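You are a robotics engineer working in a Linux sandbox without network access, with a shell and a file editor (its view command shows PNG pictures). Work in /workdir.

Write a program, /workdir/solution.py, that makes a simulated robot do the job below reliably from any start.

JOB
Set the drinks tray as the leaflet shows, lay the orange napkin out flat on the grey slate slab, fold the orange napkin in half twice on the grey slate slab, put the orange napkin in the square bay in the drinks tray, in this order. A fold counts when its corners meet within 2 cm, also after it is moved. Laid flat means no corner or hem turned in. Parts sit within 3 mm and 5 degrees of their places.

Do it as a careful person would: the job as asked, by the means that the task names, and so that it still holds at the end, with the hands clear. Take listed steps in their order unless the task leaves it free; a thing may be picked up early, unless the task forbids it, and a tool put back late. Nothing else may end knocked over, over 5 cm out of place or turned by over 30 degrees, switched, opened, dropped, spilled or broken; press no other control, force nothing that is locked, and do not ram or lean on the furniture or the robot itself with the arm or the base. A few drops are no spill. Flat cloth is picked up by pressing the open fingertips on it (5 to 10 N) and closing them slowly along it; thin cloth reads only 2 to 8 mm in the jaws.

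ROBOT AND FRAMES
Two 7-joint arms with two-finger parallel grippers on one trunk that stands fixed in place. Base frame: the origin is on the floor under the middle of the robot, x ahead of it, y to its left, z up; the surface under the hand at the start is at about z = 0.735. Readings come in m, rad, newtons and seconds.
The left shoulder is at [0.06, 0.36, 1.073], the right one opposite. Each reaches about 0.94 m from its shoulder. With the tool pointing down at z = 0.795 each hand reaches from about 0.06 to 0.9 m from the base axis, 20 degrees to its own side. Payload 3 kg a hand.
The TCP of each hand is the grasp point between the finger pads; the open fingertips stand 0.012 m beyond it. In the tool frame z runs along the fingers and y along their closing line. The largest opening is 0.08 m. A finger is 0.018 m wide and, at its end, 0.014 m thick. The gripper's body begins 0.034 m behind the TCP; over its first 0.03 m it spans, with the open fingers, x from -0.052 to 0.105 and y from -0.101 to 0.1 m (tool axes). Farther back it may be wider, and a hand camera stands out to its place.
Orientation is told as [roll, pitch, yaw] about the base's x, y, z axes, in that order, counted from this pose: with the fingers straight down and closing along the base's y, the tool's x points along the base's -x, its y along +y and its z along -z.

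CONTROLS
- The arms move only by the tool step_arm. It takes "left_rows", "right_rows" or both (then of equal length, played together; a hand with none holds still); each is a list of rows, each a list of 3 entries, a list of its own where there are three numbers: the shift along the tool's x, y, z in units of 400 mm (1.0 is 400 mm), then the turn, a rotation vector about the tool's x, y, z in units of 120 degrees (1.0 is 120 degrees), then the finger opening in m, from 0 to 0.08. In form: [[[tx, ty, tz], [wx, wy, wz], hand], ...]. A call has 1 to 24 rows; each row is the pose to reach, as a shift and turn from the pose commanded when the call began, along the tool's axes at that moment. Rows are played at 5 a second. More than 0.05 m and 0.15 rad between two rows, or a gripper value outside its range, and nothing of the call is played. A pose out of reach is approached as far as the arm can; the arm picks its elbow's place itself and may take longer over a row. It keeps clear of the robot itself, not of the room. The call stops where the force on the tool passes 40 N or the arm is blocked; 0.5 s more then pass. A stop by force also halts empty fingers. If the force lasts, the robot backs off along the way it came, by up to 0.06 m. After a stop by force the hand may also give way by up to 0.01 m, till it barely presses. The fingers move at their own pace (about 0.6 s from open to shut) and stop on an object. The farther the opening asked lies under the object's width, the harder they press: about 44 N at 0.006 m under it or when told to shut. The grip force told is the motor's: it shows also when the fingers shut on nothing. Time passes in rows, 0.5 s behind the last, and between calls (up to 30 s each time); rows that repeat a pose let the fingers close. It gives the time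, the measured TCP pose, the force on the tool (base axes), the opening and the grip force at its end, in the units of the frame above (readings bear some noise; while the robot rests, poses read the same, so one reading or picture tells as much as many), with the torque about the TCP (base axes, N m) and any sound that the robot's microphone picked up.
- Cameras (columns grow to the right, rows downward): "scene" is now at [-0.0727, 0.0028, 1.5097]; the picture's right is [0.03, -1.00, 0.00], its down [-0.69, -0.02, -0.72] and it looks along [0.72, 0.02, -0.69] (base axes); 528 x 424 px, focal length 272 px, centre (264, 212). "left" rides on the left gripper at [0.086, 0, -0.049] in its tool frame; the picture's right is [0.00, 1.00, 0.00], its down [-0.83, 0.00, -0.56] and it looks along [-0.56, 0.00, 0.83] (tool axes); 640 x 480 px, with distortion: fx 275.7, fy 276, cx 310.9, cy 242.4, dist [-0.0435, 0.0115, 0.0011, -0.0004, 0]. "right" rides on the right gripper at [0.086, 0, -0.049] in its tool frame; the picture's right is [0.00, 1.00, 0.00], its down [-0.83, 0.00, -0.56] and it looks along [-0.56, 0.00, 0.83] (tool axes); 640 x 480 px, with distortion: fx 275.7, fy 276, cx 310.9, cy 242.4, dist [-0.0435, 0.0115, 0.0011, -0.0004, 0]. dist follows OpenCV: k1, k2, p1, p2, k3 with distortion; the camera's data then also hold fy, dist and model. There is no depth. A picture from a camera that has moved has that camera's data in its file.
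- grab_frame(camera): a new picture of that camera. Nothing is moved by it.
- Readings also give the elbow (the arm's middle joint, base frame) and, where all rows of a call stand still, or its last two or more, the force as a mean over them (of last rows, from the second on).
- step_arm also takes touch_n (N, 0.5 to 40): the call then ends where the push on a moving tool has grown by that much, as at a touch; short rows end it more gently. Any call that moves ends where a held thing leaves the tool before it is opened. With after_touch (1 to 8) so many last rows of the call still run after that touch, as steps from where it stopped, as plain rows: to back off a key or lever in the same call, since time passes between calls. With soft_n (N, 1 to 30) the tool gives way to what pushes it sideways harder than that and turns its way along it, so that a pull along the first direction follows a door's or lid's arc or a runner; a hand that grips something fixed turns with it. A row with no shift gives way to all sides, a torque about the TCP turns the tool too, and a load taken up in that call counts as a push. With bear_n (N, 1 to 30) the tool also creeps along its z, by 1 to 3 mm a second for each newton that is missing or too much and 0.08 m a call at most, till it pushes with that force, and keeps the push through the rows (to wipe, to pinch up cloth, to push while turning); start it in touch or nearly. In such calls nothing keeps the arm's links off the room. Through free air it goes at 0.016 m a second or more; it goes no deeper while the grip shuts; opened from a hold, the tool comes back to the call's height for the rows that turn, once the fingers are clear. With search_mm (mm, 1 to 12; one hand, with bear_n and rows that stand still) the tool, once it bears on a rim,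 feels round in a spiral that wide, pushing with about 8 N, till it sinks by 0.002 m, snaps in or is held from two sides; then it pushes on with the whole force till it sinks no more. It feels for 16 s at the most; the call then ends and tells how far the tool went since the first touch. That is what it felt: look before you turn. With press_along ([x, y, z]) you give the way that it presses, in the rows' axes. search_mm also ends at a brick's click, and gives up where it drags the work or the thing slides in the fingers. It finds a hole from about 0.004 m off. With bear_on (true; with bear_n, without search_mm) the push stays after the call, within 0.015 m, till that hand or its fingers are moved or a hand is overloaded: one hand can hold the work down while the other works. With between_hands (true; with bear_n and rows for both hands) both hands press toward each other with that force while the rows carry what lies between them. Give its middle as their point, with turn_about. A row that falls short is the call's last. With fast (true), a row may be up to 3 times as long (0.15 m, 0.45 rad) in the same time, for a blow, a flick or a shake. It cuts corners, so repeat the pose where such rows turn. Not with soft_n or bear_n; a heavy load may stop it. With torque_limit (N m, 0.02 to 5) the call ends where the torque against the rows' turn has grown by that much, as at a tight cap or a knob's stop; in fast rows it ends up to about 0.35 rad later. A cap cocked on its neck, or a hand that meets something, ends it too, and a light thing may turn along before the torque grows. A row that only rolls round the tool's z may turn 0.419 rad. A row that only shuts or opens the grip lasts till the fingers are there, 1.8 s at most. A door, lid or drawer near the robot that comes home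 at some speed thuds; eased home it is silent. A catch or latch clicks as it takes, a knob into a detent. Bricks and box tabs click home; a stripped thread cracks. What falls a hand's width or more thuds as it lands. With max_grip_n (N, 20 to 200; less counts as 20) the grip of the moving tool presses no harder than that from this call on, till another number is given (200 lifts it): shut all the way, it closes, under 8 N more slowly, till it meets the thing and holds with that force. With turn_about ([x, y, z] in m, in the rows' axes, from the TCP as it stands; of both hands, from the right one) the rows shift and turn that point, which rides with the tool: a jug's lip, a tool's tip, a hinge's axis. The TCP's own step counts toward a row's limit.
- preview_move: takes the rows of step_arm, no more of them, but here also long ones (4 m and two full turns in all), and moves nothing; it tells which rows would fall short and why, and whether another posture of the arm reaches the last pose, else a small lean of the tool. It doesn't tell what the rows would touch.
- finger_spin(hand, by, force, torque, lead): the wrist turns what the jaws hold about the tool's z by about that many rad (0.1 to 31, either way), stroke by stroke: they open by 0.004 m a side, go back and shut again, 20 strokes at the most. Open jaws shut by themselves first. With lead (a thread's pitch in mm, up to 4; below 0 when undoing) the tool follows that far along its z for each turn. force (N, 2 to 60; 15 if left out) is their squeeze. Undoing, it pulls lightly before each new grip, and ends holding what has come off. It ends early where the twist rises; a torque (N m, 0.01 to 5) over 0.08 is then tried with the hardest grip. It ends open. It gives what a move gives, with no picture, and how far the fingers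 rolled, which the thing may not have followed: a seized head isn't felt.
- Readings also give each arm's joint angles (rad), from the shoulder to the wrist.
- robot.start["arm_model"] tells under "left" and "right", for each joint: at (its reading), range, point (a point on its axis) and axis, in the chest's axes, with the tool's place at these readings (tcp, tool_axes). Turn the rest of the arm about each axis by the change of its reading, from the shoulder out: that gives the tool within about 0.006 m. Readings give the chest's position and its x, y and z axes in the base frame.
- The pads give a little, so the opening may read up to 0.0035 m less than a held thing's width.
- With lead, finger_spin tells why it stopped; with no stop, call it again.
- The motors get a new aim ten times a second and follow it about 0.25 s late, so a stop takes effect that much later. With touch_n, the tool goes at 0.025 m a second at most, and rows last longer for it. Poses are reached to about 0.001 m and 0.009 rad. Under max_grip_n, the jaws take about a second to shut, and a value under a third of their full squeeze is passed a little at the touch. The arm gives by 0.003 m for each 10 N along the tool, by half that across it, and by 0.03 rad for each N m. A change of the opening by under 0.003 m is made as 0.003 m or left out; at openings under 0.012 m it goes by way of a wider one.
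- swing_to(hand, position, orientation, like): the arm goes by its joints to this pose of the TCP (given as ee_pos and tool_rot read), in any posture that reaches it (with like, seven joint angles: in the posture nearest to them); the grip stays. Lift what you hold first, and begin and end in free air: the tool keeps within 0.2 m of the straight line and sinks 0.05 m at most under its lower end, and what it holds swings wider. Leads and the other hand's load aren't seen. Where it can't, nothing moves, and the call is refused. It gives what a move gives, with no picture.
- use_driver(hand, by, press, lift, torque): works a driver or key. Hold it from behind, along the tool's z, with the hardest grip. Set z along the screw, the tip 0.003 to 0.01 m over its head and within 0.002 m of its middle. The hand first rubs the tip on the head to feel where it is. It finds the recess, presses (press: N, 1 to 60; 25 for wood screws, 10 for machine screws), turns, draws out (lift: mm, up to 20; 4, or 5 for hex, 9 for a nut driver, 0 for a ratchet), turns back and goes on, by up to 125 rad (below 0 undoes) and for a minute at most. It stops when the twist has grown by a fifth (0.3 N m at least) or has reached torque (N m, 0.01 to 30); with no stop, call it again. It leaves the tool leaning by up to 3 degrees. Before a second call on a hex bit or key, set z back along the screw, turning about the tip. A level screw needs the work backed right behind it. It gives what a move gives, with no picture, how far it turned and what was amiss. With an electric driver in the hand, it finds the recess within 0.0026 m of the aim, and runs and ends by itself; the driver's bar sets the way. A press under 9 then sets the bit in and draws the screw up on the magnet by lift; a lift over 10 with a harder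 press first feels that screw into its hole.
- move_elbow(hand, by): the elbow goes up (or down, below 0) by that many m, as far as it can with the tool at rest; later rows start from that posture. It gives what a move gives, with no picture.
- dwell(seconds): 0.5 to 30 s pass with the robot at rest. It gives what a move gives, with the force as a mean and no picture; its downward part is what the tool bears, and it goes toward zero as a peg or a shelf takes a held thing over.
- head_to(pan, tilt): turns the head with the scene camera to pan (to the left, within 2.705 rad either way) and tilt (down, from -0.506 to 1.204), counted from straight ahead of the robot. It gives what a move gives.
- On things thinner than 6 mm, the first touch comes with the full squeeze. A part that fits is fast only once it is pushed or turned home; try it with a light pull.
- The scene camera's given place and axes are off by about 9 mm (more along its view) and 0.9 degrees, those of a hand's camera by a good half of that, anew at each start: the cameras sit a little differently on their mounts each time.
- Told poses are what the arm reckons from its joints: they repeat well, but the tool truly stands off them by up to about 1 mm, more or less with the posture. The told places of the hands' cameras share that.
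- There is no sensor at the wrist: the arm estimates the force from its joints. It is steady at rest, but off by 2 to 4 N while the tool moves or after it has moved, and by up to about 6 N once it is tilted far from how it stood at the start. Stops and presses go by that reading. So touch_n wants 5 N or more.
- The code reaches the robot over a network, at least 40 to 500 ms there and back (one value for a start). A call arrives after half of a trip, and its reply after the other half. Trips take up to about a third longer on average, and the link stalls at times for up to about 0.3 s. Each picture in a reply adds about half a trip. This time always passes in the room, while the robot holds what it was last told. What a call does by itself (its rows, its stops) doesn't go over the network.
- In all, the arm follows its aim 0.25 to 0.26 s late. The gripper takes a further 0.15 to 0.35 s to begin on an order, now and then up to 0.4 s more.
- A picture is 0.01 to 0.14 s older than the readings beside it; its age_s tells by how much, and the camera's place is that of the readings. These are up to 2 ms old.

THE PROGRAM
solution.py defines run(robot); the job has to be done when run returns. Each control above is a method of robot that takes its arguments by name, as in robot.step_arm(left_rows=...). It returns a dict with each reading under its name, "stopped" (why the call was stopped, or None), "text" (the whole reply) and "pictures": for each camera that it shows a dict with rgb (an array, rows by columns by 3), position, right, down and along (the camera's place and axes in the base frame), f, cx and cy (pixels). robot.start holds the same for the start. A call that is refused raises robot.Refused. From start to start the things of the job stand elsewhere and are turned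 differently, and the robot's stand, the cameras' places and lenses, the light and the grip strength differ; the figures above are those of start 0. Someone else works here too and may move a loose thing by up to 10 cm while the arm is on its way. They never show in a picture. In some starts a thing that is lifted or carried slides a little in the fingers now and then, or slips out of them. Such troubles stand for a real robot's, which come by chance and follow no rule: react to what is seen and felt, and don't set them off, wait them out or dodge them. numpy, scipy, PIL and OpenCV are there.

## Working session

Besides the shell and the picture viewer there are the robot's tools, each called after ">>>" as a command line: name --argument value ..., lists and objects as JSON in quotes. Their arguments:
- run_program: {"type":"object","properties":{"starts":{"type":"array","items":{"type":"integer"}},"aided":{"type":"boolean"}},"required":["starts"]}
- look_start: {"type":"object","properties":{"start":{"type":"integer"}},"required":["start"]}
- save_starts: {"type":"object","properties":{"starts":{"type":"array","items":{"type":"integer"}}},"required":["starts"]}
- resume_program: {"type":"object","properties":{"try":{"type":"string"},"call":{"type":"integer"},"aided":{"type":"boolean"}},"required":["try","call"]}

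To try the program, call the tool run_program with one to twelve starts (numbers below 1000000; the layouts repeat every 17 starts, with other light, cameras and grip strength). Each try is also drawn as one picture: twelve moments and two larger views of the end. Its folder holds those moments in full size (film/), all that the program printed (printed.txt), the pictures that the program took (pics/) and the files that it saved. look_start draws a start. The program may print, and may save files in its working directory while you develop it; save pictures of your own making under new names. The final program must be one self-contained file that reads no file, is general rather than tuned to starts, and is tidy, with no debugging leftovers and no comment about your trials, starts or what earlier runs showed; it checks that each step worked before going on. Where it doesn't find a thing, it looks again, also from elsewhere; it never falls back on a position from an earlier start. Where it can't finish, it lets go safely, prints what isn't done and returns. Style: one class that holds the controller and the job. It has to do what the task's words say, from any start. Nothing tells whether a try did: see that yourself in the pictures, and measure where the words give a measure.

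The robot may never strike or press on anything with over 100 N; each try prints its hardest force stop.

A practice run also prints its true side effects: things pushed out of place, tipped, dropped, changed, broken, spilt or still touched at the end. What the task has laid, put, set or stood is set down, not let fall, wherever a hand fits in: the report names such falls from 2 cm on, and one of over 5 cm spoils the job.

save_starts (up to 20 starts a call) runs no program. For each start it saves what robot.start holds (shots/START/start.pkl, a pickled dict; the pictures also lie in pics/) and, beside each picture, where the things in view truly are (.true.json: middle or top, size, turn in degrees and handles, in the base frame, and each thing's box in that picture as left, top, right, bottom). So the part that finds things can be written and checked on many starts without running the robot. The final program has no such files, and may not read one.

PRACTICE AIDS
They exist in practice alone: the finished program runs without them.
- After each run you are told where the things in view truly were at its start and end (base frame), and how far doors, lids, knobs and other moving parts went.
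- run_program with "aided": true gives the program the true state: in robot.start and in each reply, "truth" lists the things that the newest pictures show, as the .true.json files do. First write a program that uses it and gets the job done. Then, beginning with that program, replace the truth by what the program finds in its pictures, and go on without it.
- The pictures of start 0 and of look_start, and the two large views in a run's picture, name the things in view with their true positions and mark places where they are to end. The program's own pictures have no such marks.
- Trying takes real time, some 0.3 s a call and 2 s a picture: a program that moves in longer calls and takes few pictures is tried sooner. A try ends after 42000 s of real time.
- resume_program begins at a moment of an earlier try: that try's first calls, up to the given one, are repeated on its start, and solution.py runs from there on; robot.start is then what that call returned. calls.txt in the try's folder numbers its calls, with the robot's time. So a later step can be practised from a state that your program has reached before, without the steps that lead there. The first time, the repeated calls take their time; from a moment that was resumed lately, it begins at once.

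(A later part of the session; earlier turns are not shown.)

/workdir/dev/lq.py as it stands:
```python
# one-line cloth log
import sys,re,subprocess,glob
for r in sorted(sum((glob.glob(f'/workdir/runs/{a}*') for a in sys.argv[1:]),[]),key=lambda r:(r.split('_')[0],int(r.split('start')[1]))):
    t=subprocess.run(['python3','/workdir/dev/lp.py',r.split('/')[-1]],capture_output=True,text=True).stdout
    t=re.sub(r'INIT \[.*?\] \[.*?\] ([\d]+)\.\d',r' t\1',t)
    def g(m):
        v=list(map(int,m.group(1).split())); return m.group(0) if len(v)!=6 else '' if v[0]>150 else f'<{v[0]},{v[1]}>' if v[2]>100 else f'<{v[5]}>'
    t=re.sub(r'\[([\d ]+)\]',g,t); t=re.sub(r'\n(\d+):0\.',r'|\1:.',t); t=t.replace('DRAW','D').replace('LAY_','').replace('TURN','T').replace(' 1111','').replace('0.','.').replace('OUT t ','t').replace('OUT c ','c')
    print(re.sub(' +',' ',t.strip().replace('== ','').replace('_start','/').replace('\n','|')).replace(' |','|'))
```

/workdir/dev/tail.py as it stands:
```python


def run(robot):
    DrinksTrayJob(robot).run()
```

```bash
cd /workdir; rm -rf runs/041_*/pics; python3 dev/lq.py 041 | sed 's/ MIS stow/\n    REDO/' | cut -c1-1100; cut -c1-260 runs/041_start125/log.txt | tail -22
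```

```text
041/118 t508|99:.3 0001 OPEN p2.2 t254~0 p1.8 S289 L.73 c221~0 p1.8 S226 H.86 L.69|106:.73 D|107:.96 FOLD D|108:.96|113:.49 <6,9> T|114:.5 <7,8>|115:.49 <7,9> FOLD D|116:.5 <8,8>|121:.26 1101 <13>
    REDO|122:.26 1101 OPEN p2.2 t282~4 p2.2 S299 L.77 c230~0 p2.2 S234 H.83 L.69|129:.74 D|130:.96 FOLD D|131:.94 !r(lost)|136:.5 <10,14> T|137:.5 <10,14>|138:.49 <10,14> FOLD D|139:.5 1110 <11,15>|144:.26 <6> STOW T|145:.26 <5> D|146:.26 <7> <7> END
041/119 t536|85:.31 0001 OPEN p1.7 t286~1 p1.8 S323 L.70 c241~0 p1.8 S236 H.84 L.75|92:.79 D|93:.97 FOLD D|94:.97|99:.5 <8,10> T|100:.5 <8,9>|101:.5 <8,9> FOLD D|102:.51 <8,9>|107:.26 <10>
    REDO|108:.26 OPEN p1.8 t294~2 !r(lost) p1.8 S321 L.68 c234~1 p1.8 S227 H.70 L.70|115:.74 D|116:.93 D|117:.95 D|118:.93 D|119:.96 D|120:.93 TAKE p1.8 p2.1 S227 H.87 L.75|125:.79 D|126:.99 FOLD D|127:.97|132:.53 <5,10> T|133:.51 <5,10>|134:.52 <5,10> FOLD D|135:.53 1110 <5,16>|140:.26 <16> STOW T|141:.27 <15>|142:.26 <15> D|143:.27 <19> 0111 <16> END
041/120 t459|80:.28 0001 OPEN p2.2 t274~1 p1.9 S302 L.78 c227~1 p1.7 S231 H.86 L.75|87:.76 D|88:.96 FOLD D|89:.94|94:.49 <5,11> T|95:.49 <4,11>|96:.49 <4,11> FOLD D|97:.5 0111 <4,11>|102:.27 1101 <14>
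    REDO|103:.27 1101 OPEN p2.0 t279~2 p2.2 S310 L.83 c229~0 p2.2 S234 H.88 L.71|110:.73 D|111:.96 FOLD D|112:.94 MIS right scoop>pinches|114:.89 D|115:.96 D|116:.95|121:.5 <9,10> T|122:.5 <10,10>|123:.49 <9,11> FOLD D|124:.5 <10,11>|129:.26 <13> STOW T|130:.26 <12> D|131:.26 <14> <12> END
041/121 t499|79:.3 0010 OPEN p2.2 t294~2 p2.2 S315 L.77 c230~0 p2.2 S236 H.87 L.73|86:.75 D|87:.98 FOLD D|88:.96|93:.48 1011 <37,54> MIS fold>folded|94:.48 1011 OPEN p2.0 t278~1 p1.6 S300 L.46 c221~1 p1.8 S233 H.88 L.71|101:.74 1011 D|102:.97 1011 WIPE|103:.97 1011 TAKE p2.2 p1.8 S235 H.86 L.73|108:.75 1011 D|109:.97 1011 WIPE|110:.97 1011 TAKE p2.2 p1.8 S236 H.93 L.75|115:.76 1011 D|116:.98 1011 WIPE|117:.98 1011 FOLD D|118:.96 1011|123:.49 1011 <7,24> MIS fold>folded|124:.49 1011 OPEN p2.0 t261~21 p2.2 S311 L.44 c175~2 p2.2 S210 H.64 L.56|131:.57 1011 D|132:.8 0111 OPEN p2.2 t283~13 p2.2 S313 L.77 c220~1 p2.2 S225 H.78 L.61|139:.62 0011 D|140:.84 0011 WIPE|141:.82 1011 TAKE p9.4 p2.2 S211 H.78 L.60|146:.6 0011 D|147:.84 0011 WIPE|148:.84 0011 OPEN p9.9 t305~21 p1.3 S336 L.49 c202~8 p2.3 S208 H.78 L.58|155:.61 D|156:.82 D|157:.82 D|158:.82 D|159:.83 OPEN p1.8 t276~38 p6.5 S298 L.44 c170~2 p2.2 t334~2 p2.2 S336 L.67 c238~7 p5.9 S236 H.90 L.67|170:.7 1101 D|171:.95 1101 WIPE|172:.97 D|173:.95 FOLD D Not done: fold the napkin twice, put the napkin in the bay (time) END
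041/122
041/123 t424|79:.4 1010 OPEN p2.0 t276~23 p2.0 S295 L.38 c154~0 p2.0 t307~9 p2.4 S337 L.50 c179~2 p2.4 S193 H.25 H.26 H.26 H.26 L.47 !r(arm)|93:.44 0110 OPEN p2.7 t213~6 p2.4 t290~10 p1.2 S331 L.52 c204~1 p2.0 S222 H.59 L.61|102:.66 D|103:.96 1101 WIPE|104:.97 FOLD D|105:.94|110:.51 <8,15> T|111:.5 <8,15>|112:.51 <8,16> FOLD D|113:.49 1110 <7,26>|118:.27 1011 <19>
    REDO|119:.27 1011 OPEN p.0 MIS left pinch>pinch>pinches|120:.27 1011 OPEN p2.0 t136~115 p2.0 t247~9 p1.7 S278 L.56 c140~16 p1.7 t238~95 p2.0 S241 L.67 c138~43 p1.9 t235~12 p2.0 S273 L.39 c191~4 p2.0 S200 H.55 H.54 H.54 H.55 L.84 !r(arm)|140:.83 0010 D|141:.83 0111 WIPE|142:.84 0110 OPEN p2.7 t242~0 p2.0 S280 L.45 c157~65 p9.9 t273~8 p2.0 MIS left take_next_corner>hang>hang>pinches|149:.23 0010 OPEN p3.1 t218~1 p2.0 t278~23 p2.4 S319 L.43 c160~9 p2.0 t290~5 p2.4 S323 L.72 c227~1 p2.4 S224 H.68 L.65|162:.68 1001 D|163:.93 1011 WIPE|164:.95 1011 TAKE p2.0 p2.0 S228 H.68 L.67|169:.72 1101 D Not done: lay the napkin out flat, fold the napkin twice, put the napkin in the bay (time) END
041/124 t529|89:.25 0001 OPEN p.6 t285~1 p2.1 S305 L.76 c238~0 p2.1 S235 H.87 L.70|96:.74 D|97:.97 FOLD D|98:.94|103:.5 <7,15> T|104:.49 <7,15>|105:.49 <7,15> FOLD D|106:.5 <7,15>|111:.26 <17>
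    REDO|112:.26 OPEN p1.9 t291~4 p2.1 S313 L.50 c193~0 p2.1 S234 H.88 L.70|119:.75 D|120:.97 FOLD D|121:.93|126:.48 <13,25> T|127:.49 <14,25>|128:.49 <14,24> FOLD D|129:.5 1110 <14,31>|134:.26 <15> STOW T|135:.26 <16>|136:.27 <15> D|137:.27 <16> <13> END
041/125
041/126 t390|79:.26 0001 OPEN p2.5 t282~3 p2.2 S308 L.77 c228~0 p1.6 S233 H.72 L.72|86:.77 D|87:.97 FOLD D|88:.95|93:.49 <5,9> T|94:.49 <5,9>|95:.49 <4,9> FOLD D|96:.5 <3,9>|101:.26 <10>
    REDO|102:.26 OPEN p2.0 t273~5 p1.8 S318 L.56 c179~0 p2.0 S226 H.61 L.52|109:.57 1011 D|110:.75 0011 OPEN p2.0 t275~21 t279~16 p2.1 S302 L.60 c183~3 p2.2 S196 H.64 L.52|118:.57 1011 D|119:.75 0011 OPEN p2.1 t296~6 p2.1 S311 L.60 c210~11 p2.2 S226 H.73 L.67|126:.72 D|127:.95 1101 WIPE|128:.96 FOLD D|129:.94|134:.5 <14,24> T|135:.5 <13,25>|136:.49 <14,24> FOLD D|137:.51 0111 <13,27> MIS slide_out|138:.51 0111 <13,27> D|139:.5 <14,25> D|140:.51 0111 <14,32>|145:.28 1101 <32> MIS fold>folded|146:.28 1101 OPEN p2.0 t268~10 p2.0 S286 L.49 c165~4 p2.3 t313~13 p44.9 p1.8 S334 L.69 c213~1 p2.1 S211 H.73 L.67|158:.72 D|159:.96 FOLD D|160:.95 0111|165:.5 1011 <14,21> T|166:.49 <13,20>|167:.5 1101 <13,21> FOLD D|168:.5 0101 <21,32> Not done: fold the napkin twice, put the napkin in the bay (time) END
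041/127 t605|100:.33 0101 OPEN p2.4 t249~13 p1.6 S302 L.65 c200~0 p2.0 S229 H.80 L.75|107:.76 D|108:.96 FOLD D|109:.96|114:.5 <1,10> T|115:.49 <2,10>|116:.5 <2,10> FOLD D|117:.5 <3,9>|122:.26 1101 <10>
    REDO|123:.26 1101 OPEN p2.0 t247~1 p2.0 S266 L.67 c236~0 p2.0 S236 H.83 L.72|130:.74 D|131:.96 FOLD D|132:.93|137:.5 <9,10> T|138:.49 <8,10>|139:.49 <8,10> FOLD D|140:.5 1110 <7,23>|145:.26 <11> STOW T|146:.27 <13> D|147:.26 <12> <15> END
041/128 t810|129:.4 1010 OPEN p2.3 t279~2 p2.1 S311 L.80 c234~0 p2.1 S236 H.80 L.68|136:.71 D|137:.95 FOLD D|138:.93|143:.5 <10,22> T|144:.5 <11,23>|145:.5 <10,22> FOLD D|146:.51 <12,22>|151:.26 1101 <36>
    REDO|152:.26 1101 OPEN p2.1 t227~7 p2.3 S262 L.46 c172~1 p1.8 t336~2 p2.1 S338 L.54 c240~0 p1.8 S233 H.84 L.72|163:.76 D|164:.98 FOLD D|165:.96|170:.49 <16,18> T|171:.49 <16,17>|172:.48 <17,18> FOLD D|173:.48 <14,17>|178:.26 <16> STOW T|179:.27 <16>|180:.27 <16> D|181:.27 <25> <18> END
041/129 t421|80:.31 0001 OPEN p2.6 t224~0 p2.0 S228 L.70 c211~0 p2.0 S216 H.48 H.50 H.47 H.47 L.90 !r(arm)|90:.85 0010 D|91:.94 D|92:.95 1011 WIPE|93:.95 FOLD D|94:.96|99:.51 <7,7> T|100:.51 <6,7>|101:.5 <7,7> FOLD D|102:.5 <6,8>|107:.26 <17>
    REDO|108:.26 OPEN p2.0 t199~4 p3.6 t331~5 p9.2 S338 L.49 c197~0 p2.0 S213 H.73 L.70|117:.73 1011 D|118:.95 1011 WIPE|119:.95 1011 TAKE p2.0 p2.0 S232 H.79 L.72|124:.75 1011 D|125:.95 1011 WIPE|126:.95 1011 TAKE p2.0 p2.0 S232 H.78 L.73|131:.74 1011 D|132:.96 1011 WIPE|133:.96 1011 OPEN p2.0 t305~2 p2.0 S315 L.67 c234~0 p2.0 S235 H.75 L.70|140:.73 1011 D|141:.95 1001 WIPE|142:.96 1011 TAKE p2.0 p2.0 S235 H.78 L.72|147:.73 1011 D|148:.95 1011 WIPE|149:.95 1011 TAKE p2.0 p2.0 S235 H.79 L.72|154:.74 1011 D|155:.96 1011 WIPE|156:.96 1011 OPEN p2.3 t281~2 p.0 p2.3 S303 L.56 c196~1 p2.3 S197 H.53 H.51 H.53 H.54 L.92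 !r(arm)|167:.86 1011 D|168:.9 1011 WIPE|169:.9 1011 TAKE p2.3 p5.6 S205 H.69 L.68|174:.7 1011 D|175:.93 1011 WIPE Not done: lay the napkin out flat, fold the napkin twice, put the napkin in the bay (the napkin does not lie flat) END
SWING right True [ 0.38 -0.56  1.03] True [-0.59 -0.48  0.03  2.66  0.02  0.96 -0.8 ] [1. 0. 0.] None
   tray 7 [-11.2  -0.5  72.3] [0.14 0.14 0.12 0.08 0.15 0.12 0.12]
   tray 7 [-7.9  1.2 90.9] [0.1  0.11 0.15 0.15 0.19 0.16 0.06]
   tray 7 [-22.4   4.1  80.7] [0.07 0.11 0.07 0.13 0.11 0.1  0.09]
   tray 7 [0.1 0.4 7.8] [0.14 0.17 0.22 0.18 0.22 0.17 0.07]
SWING left True [0.38 0.56 1.03] True [-0.59 -0.48  0.03  2.66  0.02  0.96 -0.8 ] [-0. -1.  0.] None
   tray 15 [-10.8  -3.9  75.8] [0.09 0.12 0.11 0.09 0.19 0.16 0.14]
   tray 15 [-9.7  0.1 68.7] [0.12 0.09 0.14 0.14 0.17 0.14 0.08]
   tray 15 [-23.4   3.   76.9] [0.09 0.09 0.08 0.13 0.1  0.09 0.09]
   tray 15 [-0.4  1.3  0.7] [0.16 0.13 0.21 0.17 0.22 0.16 0.09]
SWING left True [0.38 0.56 1.03] True [-0.59 -0.48  0.03  2.67  0.02  0.95 -0.8 ] [ 0. -0. -0.] None
   tray 23 [-10.1  -5.2  73.3] [0.12 0.13 0.12 0.09 0.19 0.16 0.15]
   tray 23 [-6.2  0.4 81.7] [0.12 0.11 0.14 0.13 0.17 0.14 0.07]
   tray 23 [-20.3   0.3  66.1] [0.09 0.11 0.1  0.13 0.08 0.08 0.12]
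   tray 23 [-0.4  0.9  2.6] [0.18 0.16 0.14 0.13 0.22 0.18 0.16]
SWING left True [0.38 0.56 1.03] True [-0.59 -0.48  0.03  2.66  0.02  0.96 -0.8 ] [-0. -1.  0.] None
Not done: set the drinks tray, lay the napkin out flat, fold the napkin twice, put the napkin in the bay (the tray is not found)
END
```

```bash
cd /workdir && cat dev/lg.sh; dev/lg.sh 041_start122 | cut -c1-210 | head -70
```

```text
#!/bin/bash
# unusual lines of a run's log
for r in "$@"; do echo "== $r"; grep -v "changed by as\|^   tray\|^   fit\|take True\|^PLAN.*cost [0-3]\.[0-9].*\]  [0-9]\|put True \[ *-\?[012]\.[0-9]\? \+-\?[012]\.[0-9]\? \+-\?[012]\.[0-9]\? *\]" runs/$r/log.txt | sed 's/stopped in row/row/; s/ hand out of reach, approached as far as the arm can//' | cut -c1-${W:-215}; done
== 041_start122
SURVEY 70.2 [ 0.795  -0.0423 -1.5087] pot(0.82,-0.30)0.84 lid(0.56,-0.26)0.59 gla(0.63,0.11)0.77 gla(0.57,-0.00)0.73 gla(0.61,-0.16)0.67 gla(0.54,-0.11)0.66 gla(0.65,-0.31)0.64 gla(0.63,-0.07)0.62 dec(0.93,-0.3
SLID 24 stopper [ 2.4269  0.     -0.8053] [-1.2 -0.8  0.5]
  !right [ 0.1  0.6 -3.6] 132.2 134.4 [0.8424, -0.0748, 0.8888] [0.007, 0.265, -3.131] [-0.5, -1.9, 5.2] 0.029 20.1  []
SITS 26 stopper False [-1.6 -0.7  0.7]
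SITS 28 stopper True [-2.2 -0.5  0.7]
 take False 155.1 154.6 [0.8166, -0.3018, 0.8119] [0.005, -0.044, 0.92] [-0.1, 0.7, -0.2] 0.072 0.1  []
SWING right True [ 0.38 -0.56  1.03] True [-0.59 -0.48  0.03  2.67  0.02  0.95 -0.8 ] [-0.  0. -0.] None
SWING left True [0.38 0.56 1.03] True [-0.59 -0.48  0.04  2.66  0.02  0.96 -0.8 ] [ 0. -0.  0.] None
SURVEY 213.2 [ 0.7948 -0.0422 -1.5085] dec(0.84,-0.08)0.00 sto(0.84,-0.08)0.00 pot(0.83,-0.37)0.74 lid(0.56,-0.26)0.61 gla(0.64,0.11)0.78 gla(0.61,-0.16)0.70 gla(0.57,-0.00)0.69 gla(0.63,-0.07)0.66 gla(0.65,-0.
SLID 54 glass [ 2.0883  0.     -0.8917] [-0.6  1.4  0.9]
SITS 55 glass False [-0.6  1.6  1.1]
SITS 57 glass True [-0.9  1.8  1.1]
  !right [-2.5  3.1 -4.3] 388.9 405.5 [0.8, -0.2029, 0.8004] [-0.009, -0.033, 0.915] [-2.1, -2.2, 6.2] 0.0371 20.1  []
  !right [-6.3 -2.6 -4. ] 412.2 441.9 [0.7963, -0.2085, 0.7958] [-0.016, -0.035, 0.937] [2.5, -1.3, 7.7] 0.0356 21.0  []
 put True [-8.2  3.   1.1] 415.5 447.3 [0.7958, -0.2083, 0.8315] [-0.009, -0.035, 0.937] [-0.6, -0.3, -0.9] 0.0456 0.0  []
SITS 75 glass False [-8.2  3.   1.1]
SITS 77 glass False [-8.1  2.9  1.1]
SWING left True [0.38 0.56 1.03] True [-0.59 -0.48  0.04  2.66  0.02  0.95 -0.8 ] [0. 0. 0.] None
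TUMBLED 91 glass [ 0.805  -0.2064  0.753 ] [ 0.8731 -0.0165  0.4872] q 0.61 v 0.94 [ 0.4  1.4 -1.2] tilt 61 56 3
SURVEY 491.1 [ 0.7949 -0.0424 -1.5088] dec(0.84,-0.08)0.00 sto(0.84,-0.08)0.00 pot(0.75,-0.08)0.00 lid(0.75,-0.08)0.00 gla(0.87,-0.14)0.00 gla(0.87,-0.20)0.00 gla(0.80,-0.15)0.00 gla(0.64,0.11)0.79 gla(0.63,-0.
PLAN glass right cost 4.1 [  5.   0. -30.] [ 0.6274 -0.0684  0.735 ] [ 0.805 -0.204  0.744]  491.1
SLID 95 glass [-3.8059  0.     -2.6299] [ 0.6  0.2 -0.2]
  !right [ 3.1  1.1 29.7] 517.0 548.4 [0.8073, -0.2029, 0.813] [0.002, 0.182, -0.524] [-0.2, 0.9, 5.4] 0.0331 18.6 row 2 (right hand): the force on the tool passed its limit  []
  !right [-1.5 -3.8 -1.3] 533.8 582.7 [0.8058, -0.2067, 0.8117] [0.002, 0.185, -0.515] [-0.6, 0.0, 7.7] 0.0331 17.9  []
  !right [-4.9 -0.3 -1. ] 556.3 631.0 [0.8005, -0.204, 0.8102] [-0.001, 0.192, -0.548] [-4.5, -2.3, 7.0] 0.0331 17.9  []
  !right [-3.4 -5.   0.7] 578.8 674.2 [0.8014, -0.2087, 0.8112] [-0.005, 0.187, -0.534] [0.5, 3.0, 5.2] 0.0331 18.1  []
 put False [-20.8  10.3  -2.9] 578.8 674.9 [0.8014, -0.2087, 0.8112] [-0.005, 0.187, -0.534] [0.5, 3.0, 5.2] 0.0331 18.1  []
 put True [-6.5  1.   0.1] 589.7 687.6 [0.6286, -0.0681, 0.8137] [-0.009, 0.188, 0.003] [0.6, -0.2, -0.3] 0.0451 0.0  []
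SWING left True [0.38 0.56 1.03] True [-0.59 -0.48  0.03  2.66  0.02  0.96 -0.8 ] [-0.  0. -0.] None
TUMBLED 115 glass [ 0.799  -0.2064  0.764 ] [0.7536 0.0618 0.6544] q 0.73 v 0.92 [-0.8  1.2  0.6] tilt 49 50 3
SURVEY 659.7 [ 0.7951 -0.0424 -1.5078] dec(0.84,-0.08)0.00 sto(0.84,-0.08)0.00 pot(0.75,-0.08)0.00 lid(0.75,-0.08)0.00 gla(0.87,-0.14)0.00 gla(0.87,-0.20)0.00 gla(0.80,-0.15)0.00 gla(0.64,0.11)0.77 gla(0.63,-0.
PLAN glass right cost 4.5 [ 25. -45. -82.] [ 0.6346 -0.0674  0.735 ] [ 0.8053 -0.2041  0.744 ]  659.7
  !right [ 5.9  1.3 30.6] 684.5 780.6 [0.8121, -0.2024, 0.8175] [0.021, 0.443, -1.431] [0.1, -0.4, 3.7] 0.0334 17.5 row 2 (right hand): the force on the tool passed its limit  []
  !right [-1.7  1.  -0.5] 701.5 818.5 [0.8104, -0.2014, 0.817] [0.021, 0.441, -1.449] [-1.5, -2.6, 8.5] 0.0334 17.2  []
  !right [-3.1 -5.1 -0.1] 724.1 866.9 [0.8068, -0.2086, 0.8174] [0.028, 0.438, -1.434] [1.5, -0.9, 6.9] 0.0334 17.0  []
  !right [-3.2 -3.2 -0.6] 747.1 910.4 [0.8068, -0.2062, 0.8167] [0.024, 0.438, -1.452] [0.8, -2.0, 5.6] 0.0334 17.1  []
 put False [-13.1   0.4  -1.9] 747.1 911.4 [0.8068, -0.2062, 0.8167] [0.024, 0.438, -1.452] [0.8, -2.0, 5.6] 0.0334 17.1  []
 put True [-5.4 12.8  0.1] 757.5 923.1 [0.6363, -0.0671, 0.8175] [-0.001, 0.442, -0.785] [1.2, 0.5, -0.5] 0.0454 0.0  []
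SWING left True [0.38 0.56 1.03] True [-0.59 -0.48  0.04  2.66  0.02  0.96 -0.8 ] [ 0.  0. -0.] None
TUMBLED 139 glass [ 0.805  -0.2065  0.753 ] [0.8773 0.0408 0.4781] q 0.65 v 0.93 [-0.1  0.8 -0.7] tilt 61 60 3
SURVEY 827.6 [ 0.795  -0.0425 -1.5083] dec(0.84,-0.08)0.00 sto(0.84,-0.08)0.00 pot(0.75,-0.08)0.00 lid(0.75,-0.08)0.00 gla(0.87,-0.14)0.00 gla(0.87,-0.20)0.00 gla(0.80,-0.15)0.00 gla(0.64,0.11)0.77 gla(0.64,-0.
PLAN glass right cost 6.2 [  7.   0. -22.] [0.6353 0.1085 0.735 ] [ 0.8052 -0.2042  0.744 ]  827.6
SLID 143 glass [-4.1535  0.     -3.0178] [ 0.1 -0.4 -0. ]
  !right [3.8 1.3 5.2] 852.8 1018.7 [0.8093, -0.2033, 0.8126] [0.0, 0.218, -0.394] [-0.7, -0.5, 4.5] 0.0342 19.8 row 3 (right hand): the force on the tool passed its limit  []
  !right [ 0.6  1.7 -0.2] 872.2 1055.7 [0.8108, -0.2024, 0.8124] [0.011, 0.223, -0.393] [-2.2, -0.3, 6.6] 0.0341 19.2  ['right: row 3 (row 3: the arm is stretched; short by 0.0 m and 0.0 rad)']
  !right [ 0.2 -0.5  7.4] 876.7 1063.5 [0.806, -0.2049, 0.8128] [0.0, 0.245, -0.394] [-1.4, -0.3, 7.6] 0.0341 19.1  ['right: row 1 (row 1: the arm is stretched; short by 0.008 m and 0.0 rad)']
  !right [ 1.2  4.  -1.1] 895.0 1096.4 [0.809, -0.2005, 0.8121] [0.009, 0.23, -0.394] [-1.0, -2.0, 6.6] 0.0341 18.7  ['right: row 3 (row 3: the arm is stretched; short by 0.0 m and 0.0 rad)']
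  !right [0.3 0.2 7.4] 899.9 1105.8 [0.806, -0.2041, 0.8128] [-0.002, 0.239, -0.389] [-0.8, -0.9, 8.1] 0.0341 19.2  ['right: row 1 (row 1: the arm is stretched; short by 0.008 m and 0.0 rad)']
  !right [ 0.8  3.5 -1.4] 918.4 1141.2 [0.8089, -0.2001, 0.8119] [0.005, 0.23, -0.398] [-0.8, -1.0, 6.6] 0.0339 18.7  ['right: row 3 (row 3: the arm is stretched; short by 0.0 m and 0.0 rad)']
 put False [-14.3  -1.8  -1.9] 918.4 1142.0 [0.8089, -0.2001, 0.8119] [0.005, 0.23, -0.398] [-0.8, -1.0, 6.6] 0.0339 18.7  ['right: row 3 (row 3: the arm is stretched; short by 0.0 m and 0.0 rad)']
 put True [-26.5  -8.6  -0.9] 929.5 1154.6 [0.6382, 0.1084, 0.8131] [-0.005, 0.246, -0.005] [-0.3, 0.4, -0.9] 0.0449 0.0  []
SWING left True [0.38 0.56 1.03] True [-0.59 -0.48  0.03  2.66  0.02  0.96 -0.8 ] [0. 0. 0.] None
TUMBLED 163 glass [0.655  0.1146 0.753 ] [0.752  0.2483 0.6106] q 0.76 v 0.91 [-0.8  0.5  0.8] tilt 52 53 3
SWING left True [0.38 0.56 1.03] True [-0.59 -0.48  0.03  2.66  0.02  0.95 -0.8 ] [ 0. -0. -0.] None
TUMBLED 166 glass [ 0.805  -0.2034  0.753 ] [0.8721 0.0124 0.4892] q 0.64 v 0.92 [-0.6  0.8 -0.5] tilt 61 59 3
SURVEY 1032.4 [ 0.7952 -0.0424 -1.5074] dec(0.84,-0.08)0.00 sto(0.84,-0.08)0.00 pot(0.75,-0.08)0.00 lid(0.75,-0.08)0.00 gla(0.87,-0.14)0.00 gla(0.87,-0.20)0.00 gla(0.80,-0.15)0.00 gla(0.64,-0.08)0.63 rin(0.73,-
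PLAN glass right cost 6.3 [-5. 38. 30.] [ 0.6409 -0.0795  0.735 ] [ 0.8054 -0.204   0.744 ]  1032.4
  !right [-0.8 -4.3 -0.7] 1075.4 1305.5 [0.8067, -0.21, 0.8115] [0.009, -0.087, 0.552] [-0.3, -1.1, 6.2] 0.033 19.2  []
  !right [ 3.  -3.6 -1. ] 1098.0 1350.0 [0.8097, -0.2089, 0.8117] [0.0, -0.091, 0.515] [-2.0, -0.9, 6.3] 0.033 18.5  []
  !right [ 3.8 -2.6  0.1] 1120.5 1387.7 [0.8112, -0.2084, 0.8127] [0.004, -0.091, 0.503] [-2.0, 1.3, 5.9] 0.033 19.1  []
 put False [-13.4  -0.1  -1.9] 1120.5 1388.5 [0.8112, -0.2084, 0.8127] [0.004, -0.091, 0.503] [-2.0, 1.3, 5.9] 0.033 19.1  []
SWING left True [0.38 0.56 1.03] True [-0.59 -0.48  0.04  2.66  0.02  0.96 -0.8 ] [-0. -1.  0.] None
SWING right True [ 0.38 -0.56  1.03] True [-0.59 -0.48  0.03  2.66  0.02  0.96 -0.8 ] [ 0.  1. -0.] None
TUMBLED 190 glass [0.655  0.1147 0.753 ] [0.7547 0.2489 0.607 ] q 0.79 v 0.90 [-0.7  0.3  0.6] tilt 53 54 3
SWING left True [0.38 0.56 1.03] True [-0.6  -0.48  0.04  2.66  0.02  0.96 -0.8 ] [-0. -1.  0.] None
TUMBLED 193 glass [ 0.805  -0.2033  0.753 ] [0.8815 0.0517 0.4693] q 0.63 v 0.93 [-0.3  0.2 -0.9] tilt 62 59 4
SURVEY 1237.6 [ 0.7951 -0.0423 -1.507 ] dec(0.84,-0.08)0.00 sto(0.84,-0.08)0.00 pot(0.75,-0.08)0.00 lid(0.75,-0.08)0.00 gla(0.87,-0.14)0.00 gla(0.87,-0.20)0.00 gla(0.80,-0.15)0.00 gla(0.64,-0.08)0.65 rin(0.73,-
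PLAN glass right cost 6.1 [10. 38. 38.] [ 0.643  -0.0752  0.735 ] [ 0.8055 -0.204   0.744 ]  1237.6
SLID 197 glass [-2.762  -0.     -3.2866] [-0.2  2.3  0. ]
```

```bash
cd /workdir; ls; ls dev | head -100; wc -l dev/p*.py dev/tail.py; du -sh runs
```

```text
dev
lsall.py
pics
runs
shots
solution.py
start0
v
ba.pkl
bak034
bak035
bak037
bak041
base0.py
build.sh
cal.pkl
crop.py
cv.py
ed.py
fl.py
ik.py
jt.py
lay.py
lc.sh
lf.sh
lg.sh
lint.py
lp.py
lq.py
ls.py
mock.py
mont.py
off.py
old_xf_comb.py
old_xf_face.py
old_xf_scoop.py
p0_head.py
p1_motion.py
p2_camera.py
p3_trayvision.py
p4_partvision.py
p5_plan.py
p6_tray.py
p7_clothvision.py
p8_cloth.py
p9_fold.py
pv.py
queue.txt
smoke.sh
t_apex.py
t_ba.py
t_cal.py
t_dec.py
t_det.py
t_droop.py
t_edge.py
t_glare.py
t_hang.py
t_mask.py
t_moved.py
t_off.py
t_prof.py
t_reach.py
t_room.py
t_sc.py
t_sheet.py
t_trace.py
t_var.py
tail.py
x1.py
x10.py
x11.py
x12.py
x13.py
x14.py
x14b.py
x15.py
x16.py
x17.py
x19.py
x2.py
x3.py
x4.py
x5.py
x6.py
x7.py
x8.py
x9.py
xc.py
xf.py
xlib.py
xp.py
zc.py
   175 dev/p0_head.py
    79 dev/p1_motion.py
    95 dev/p2_camera.py
   104 dev/p3_trayvision.py
   245 dev/p4_partvision.py
   142 dev/p5_plan.py
   379 dev/p6_tray.py
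   118 dev/p7_clothvision.py
   389 dev/p8_cloth.py
   213 dev/p9_fold.py
    10 dev/pv.py
     4 dev/tail.py
  1953 total
3.3G	runs
```

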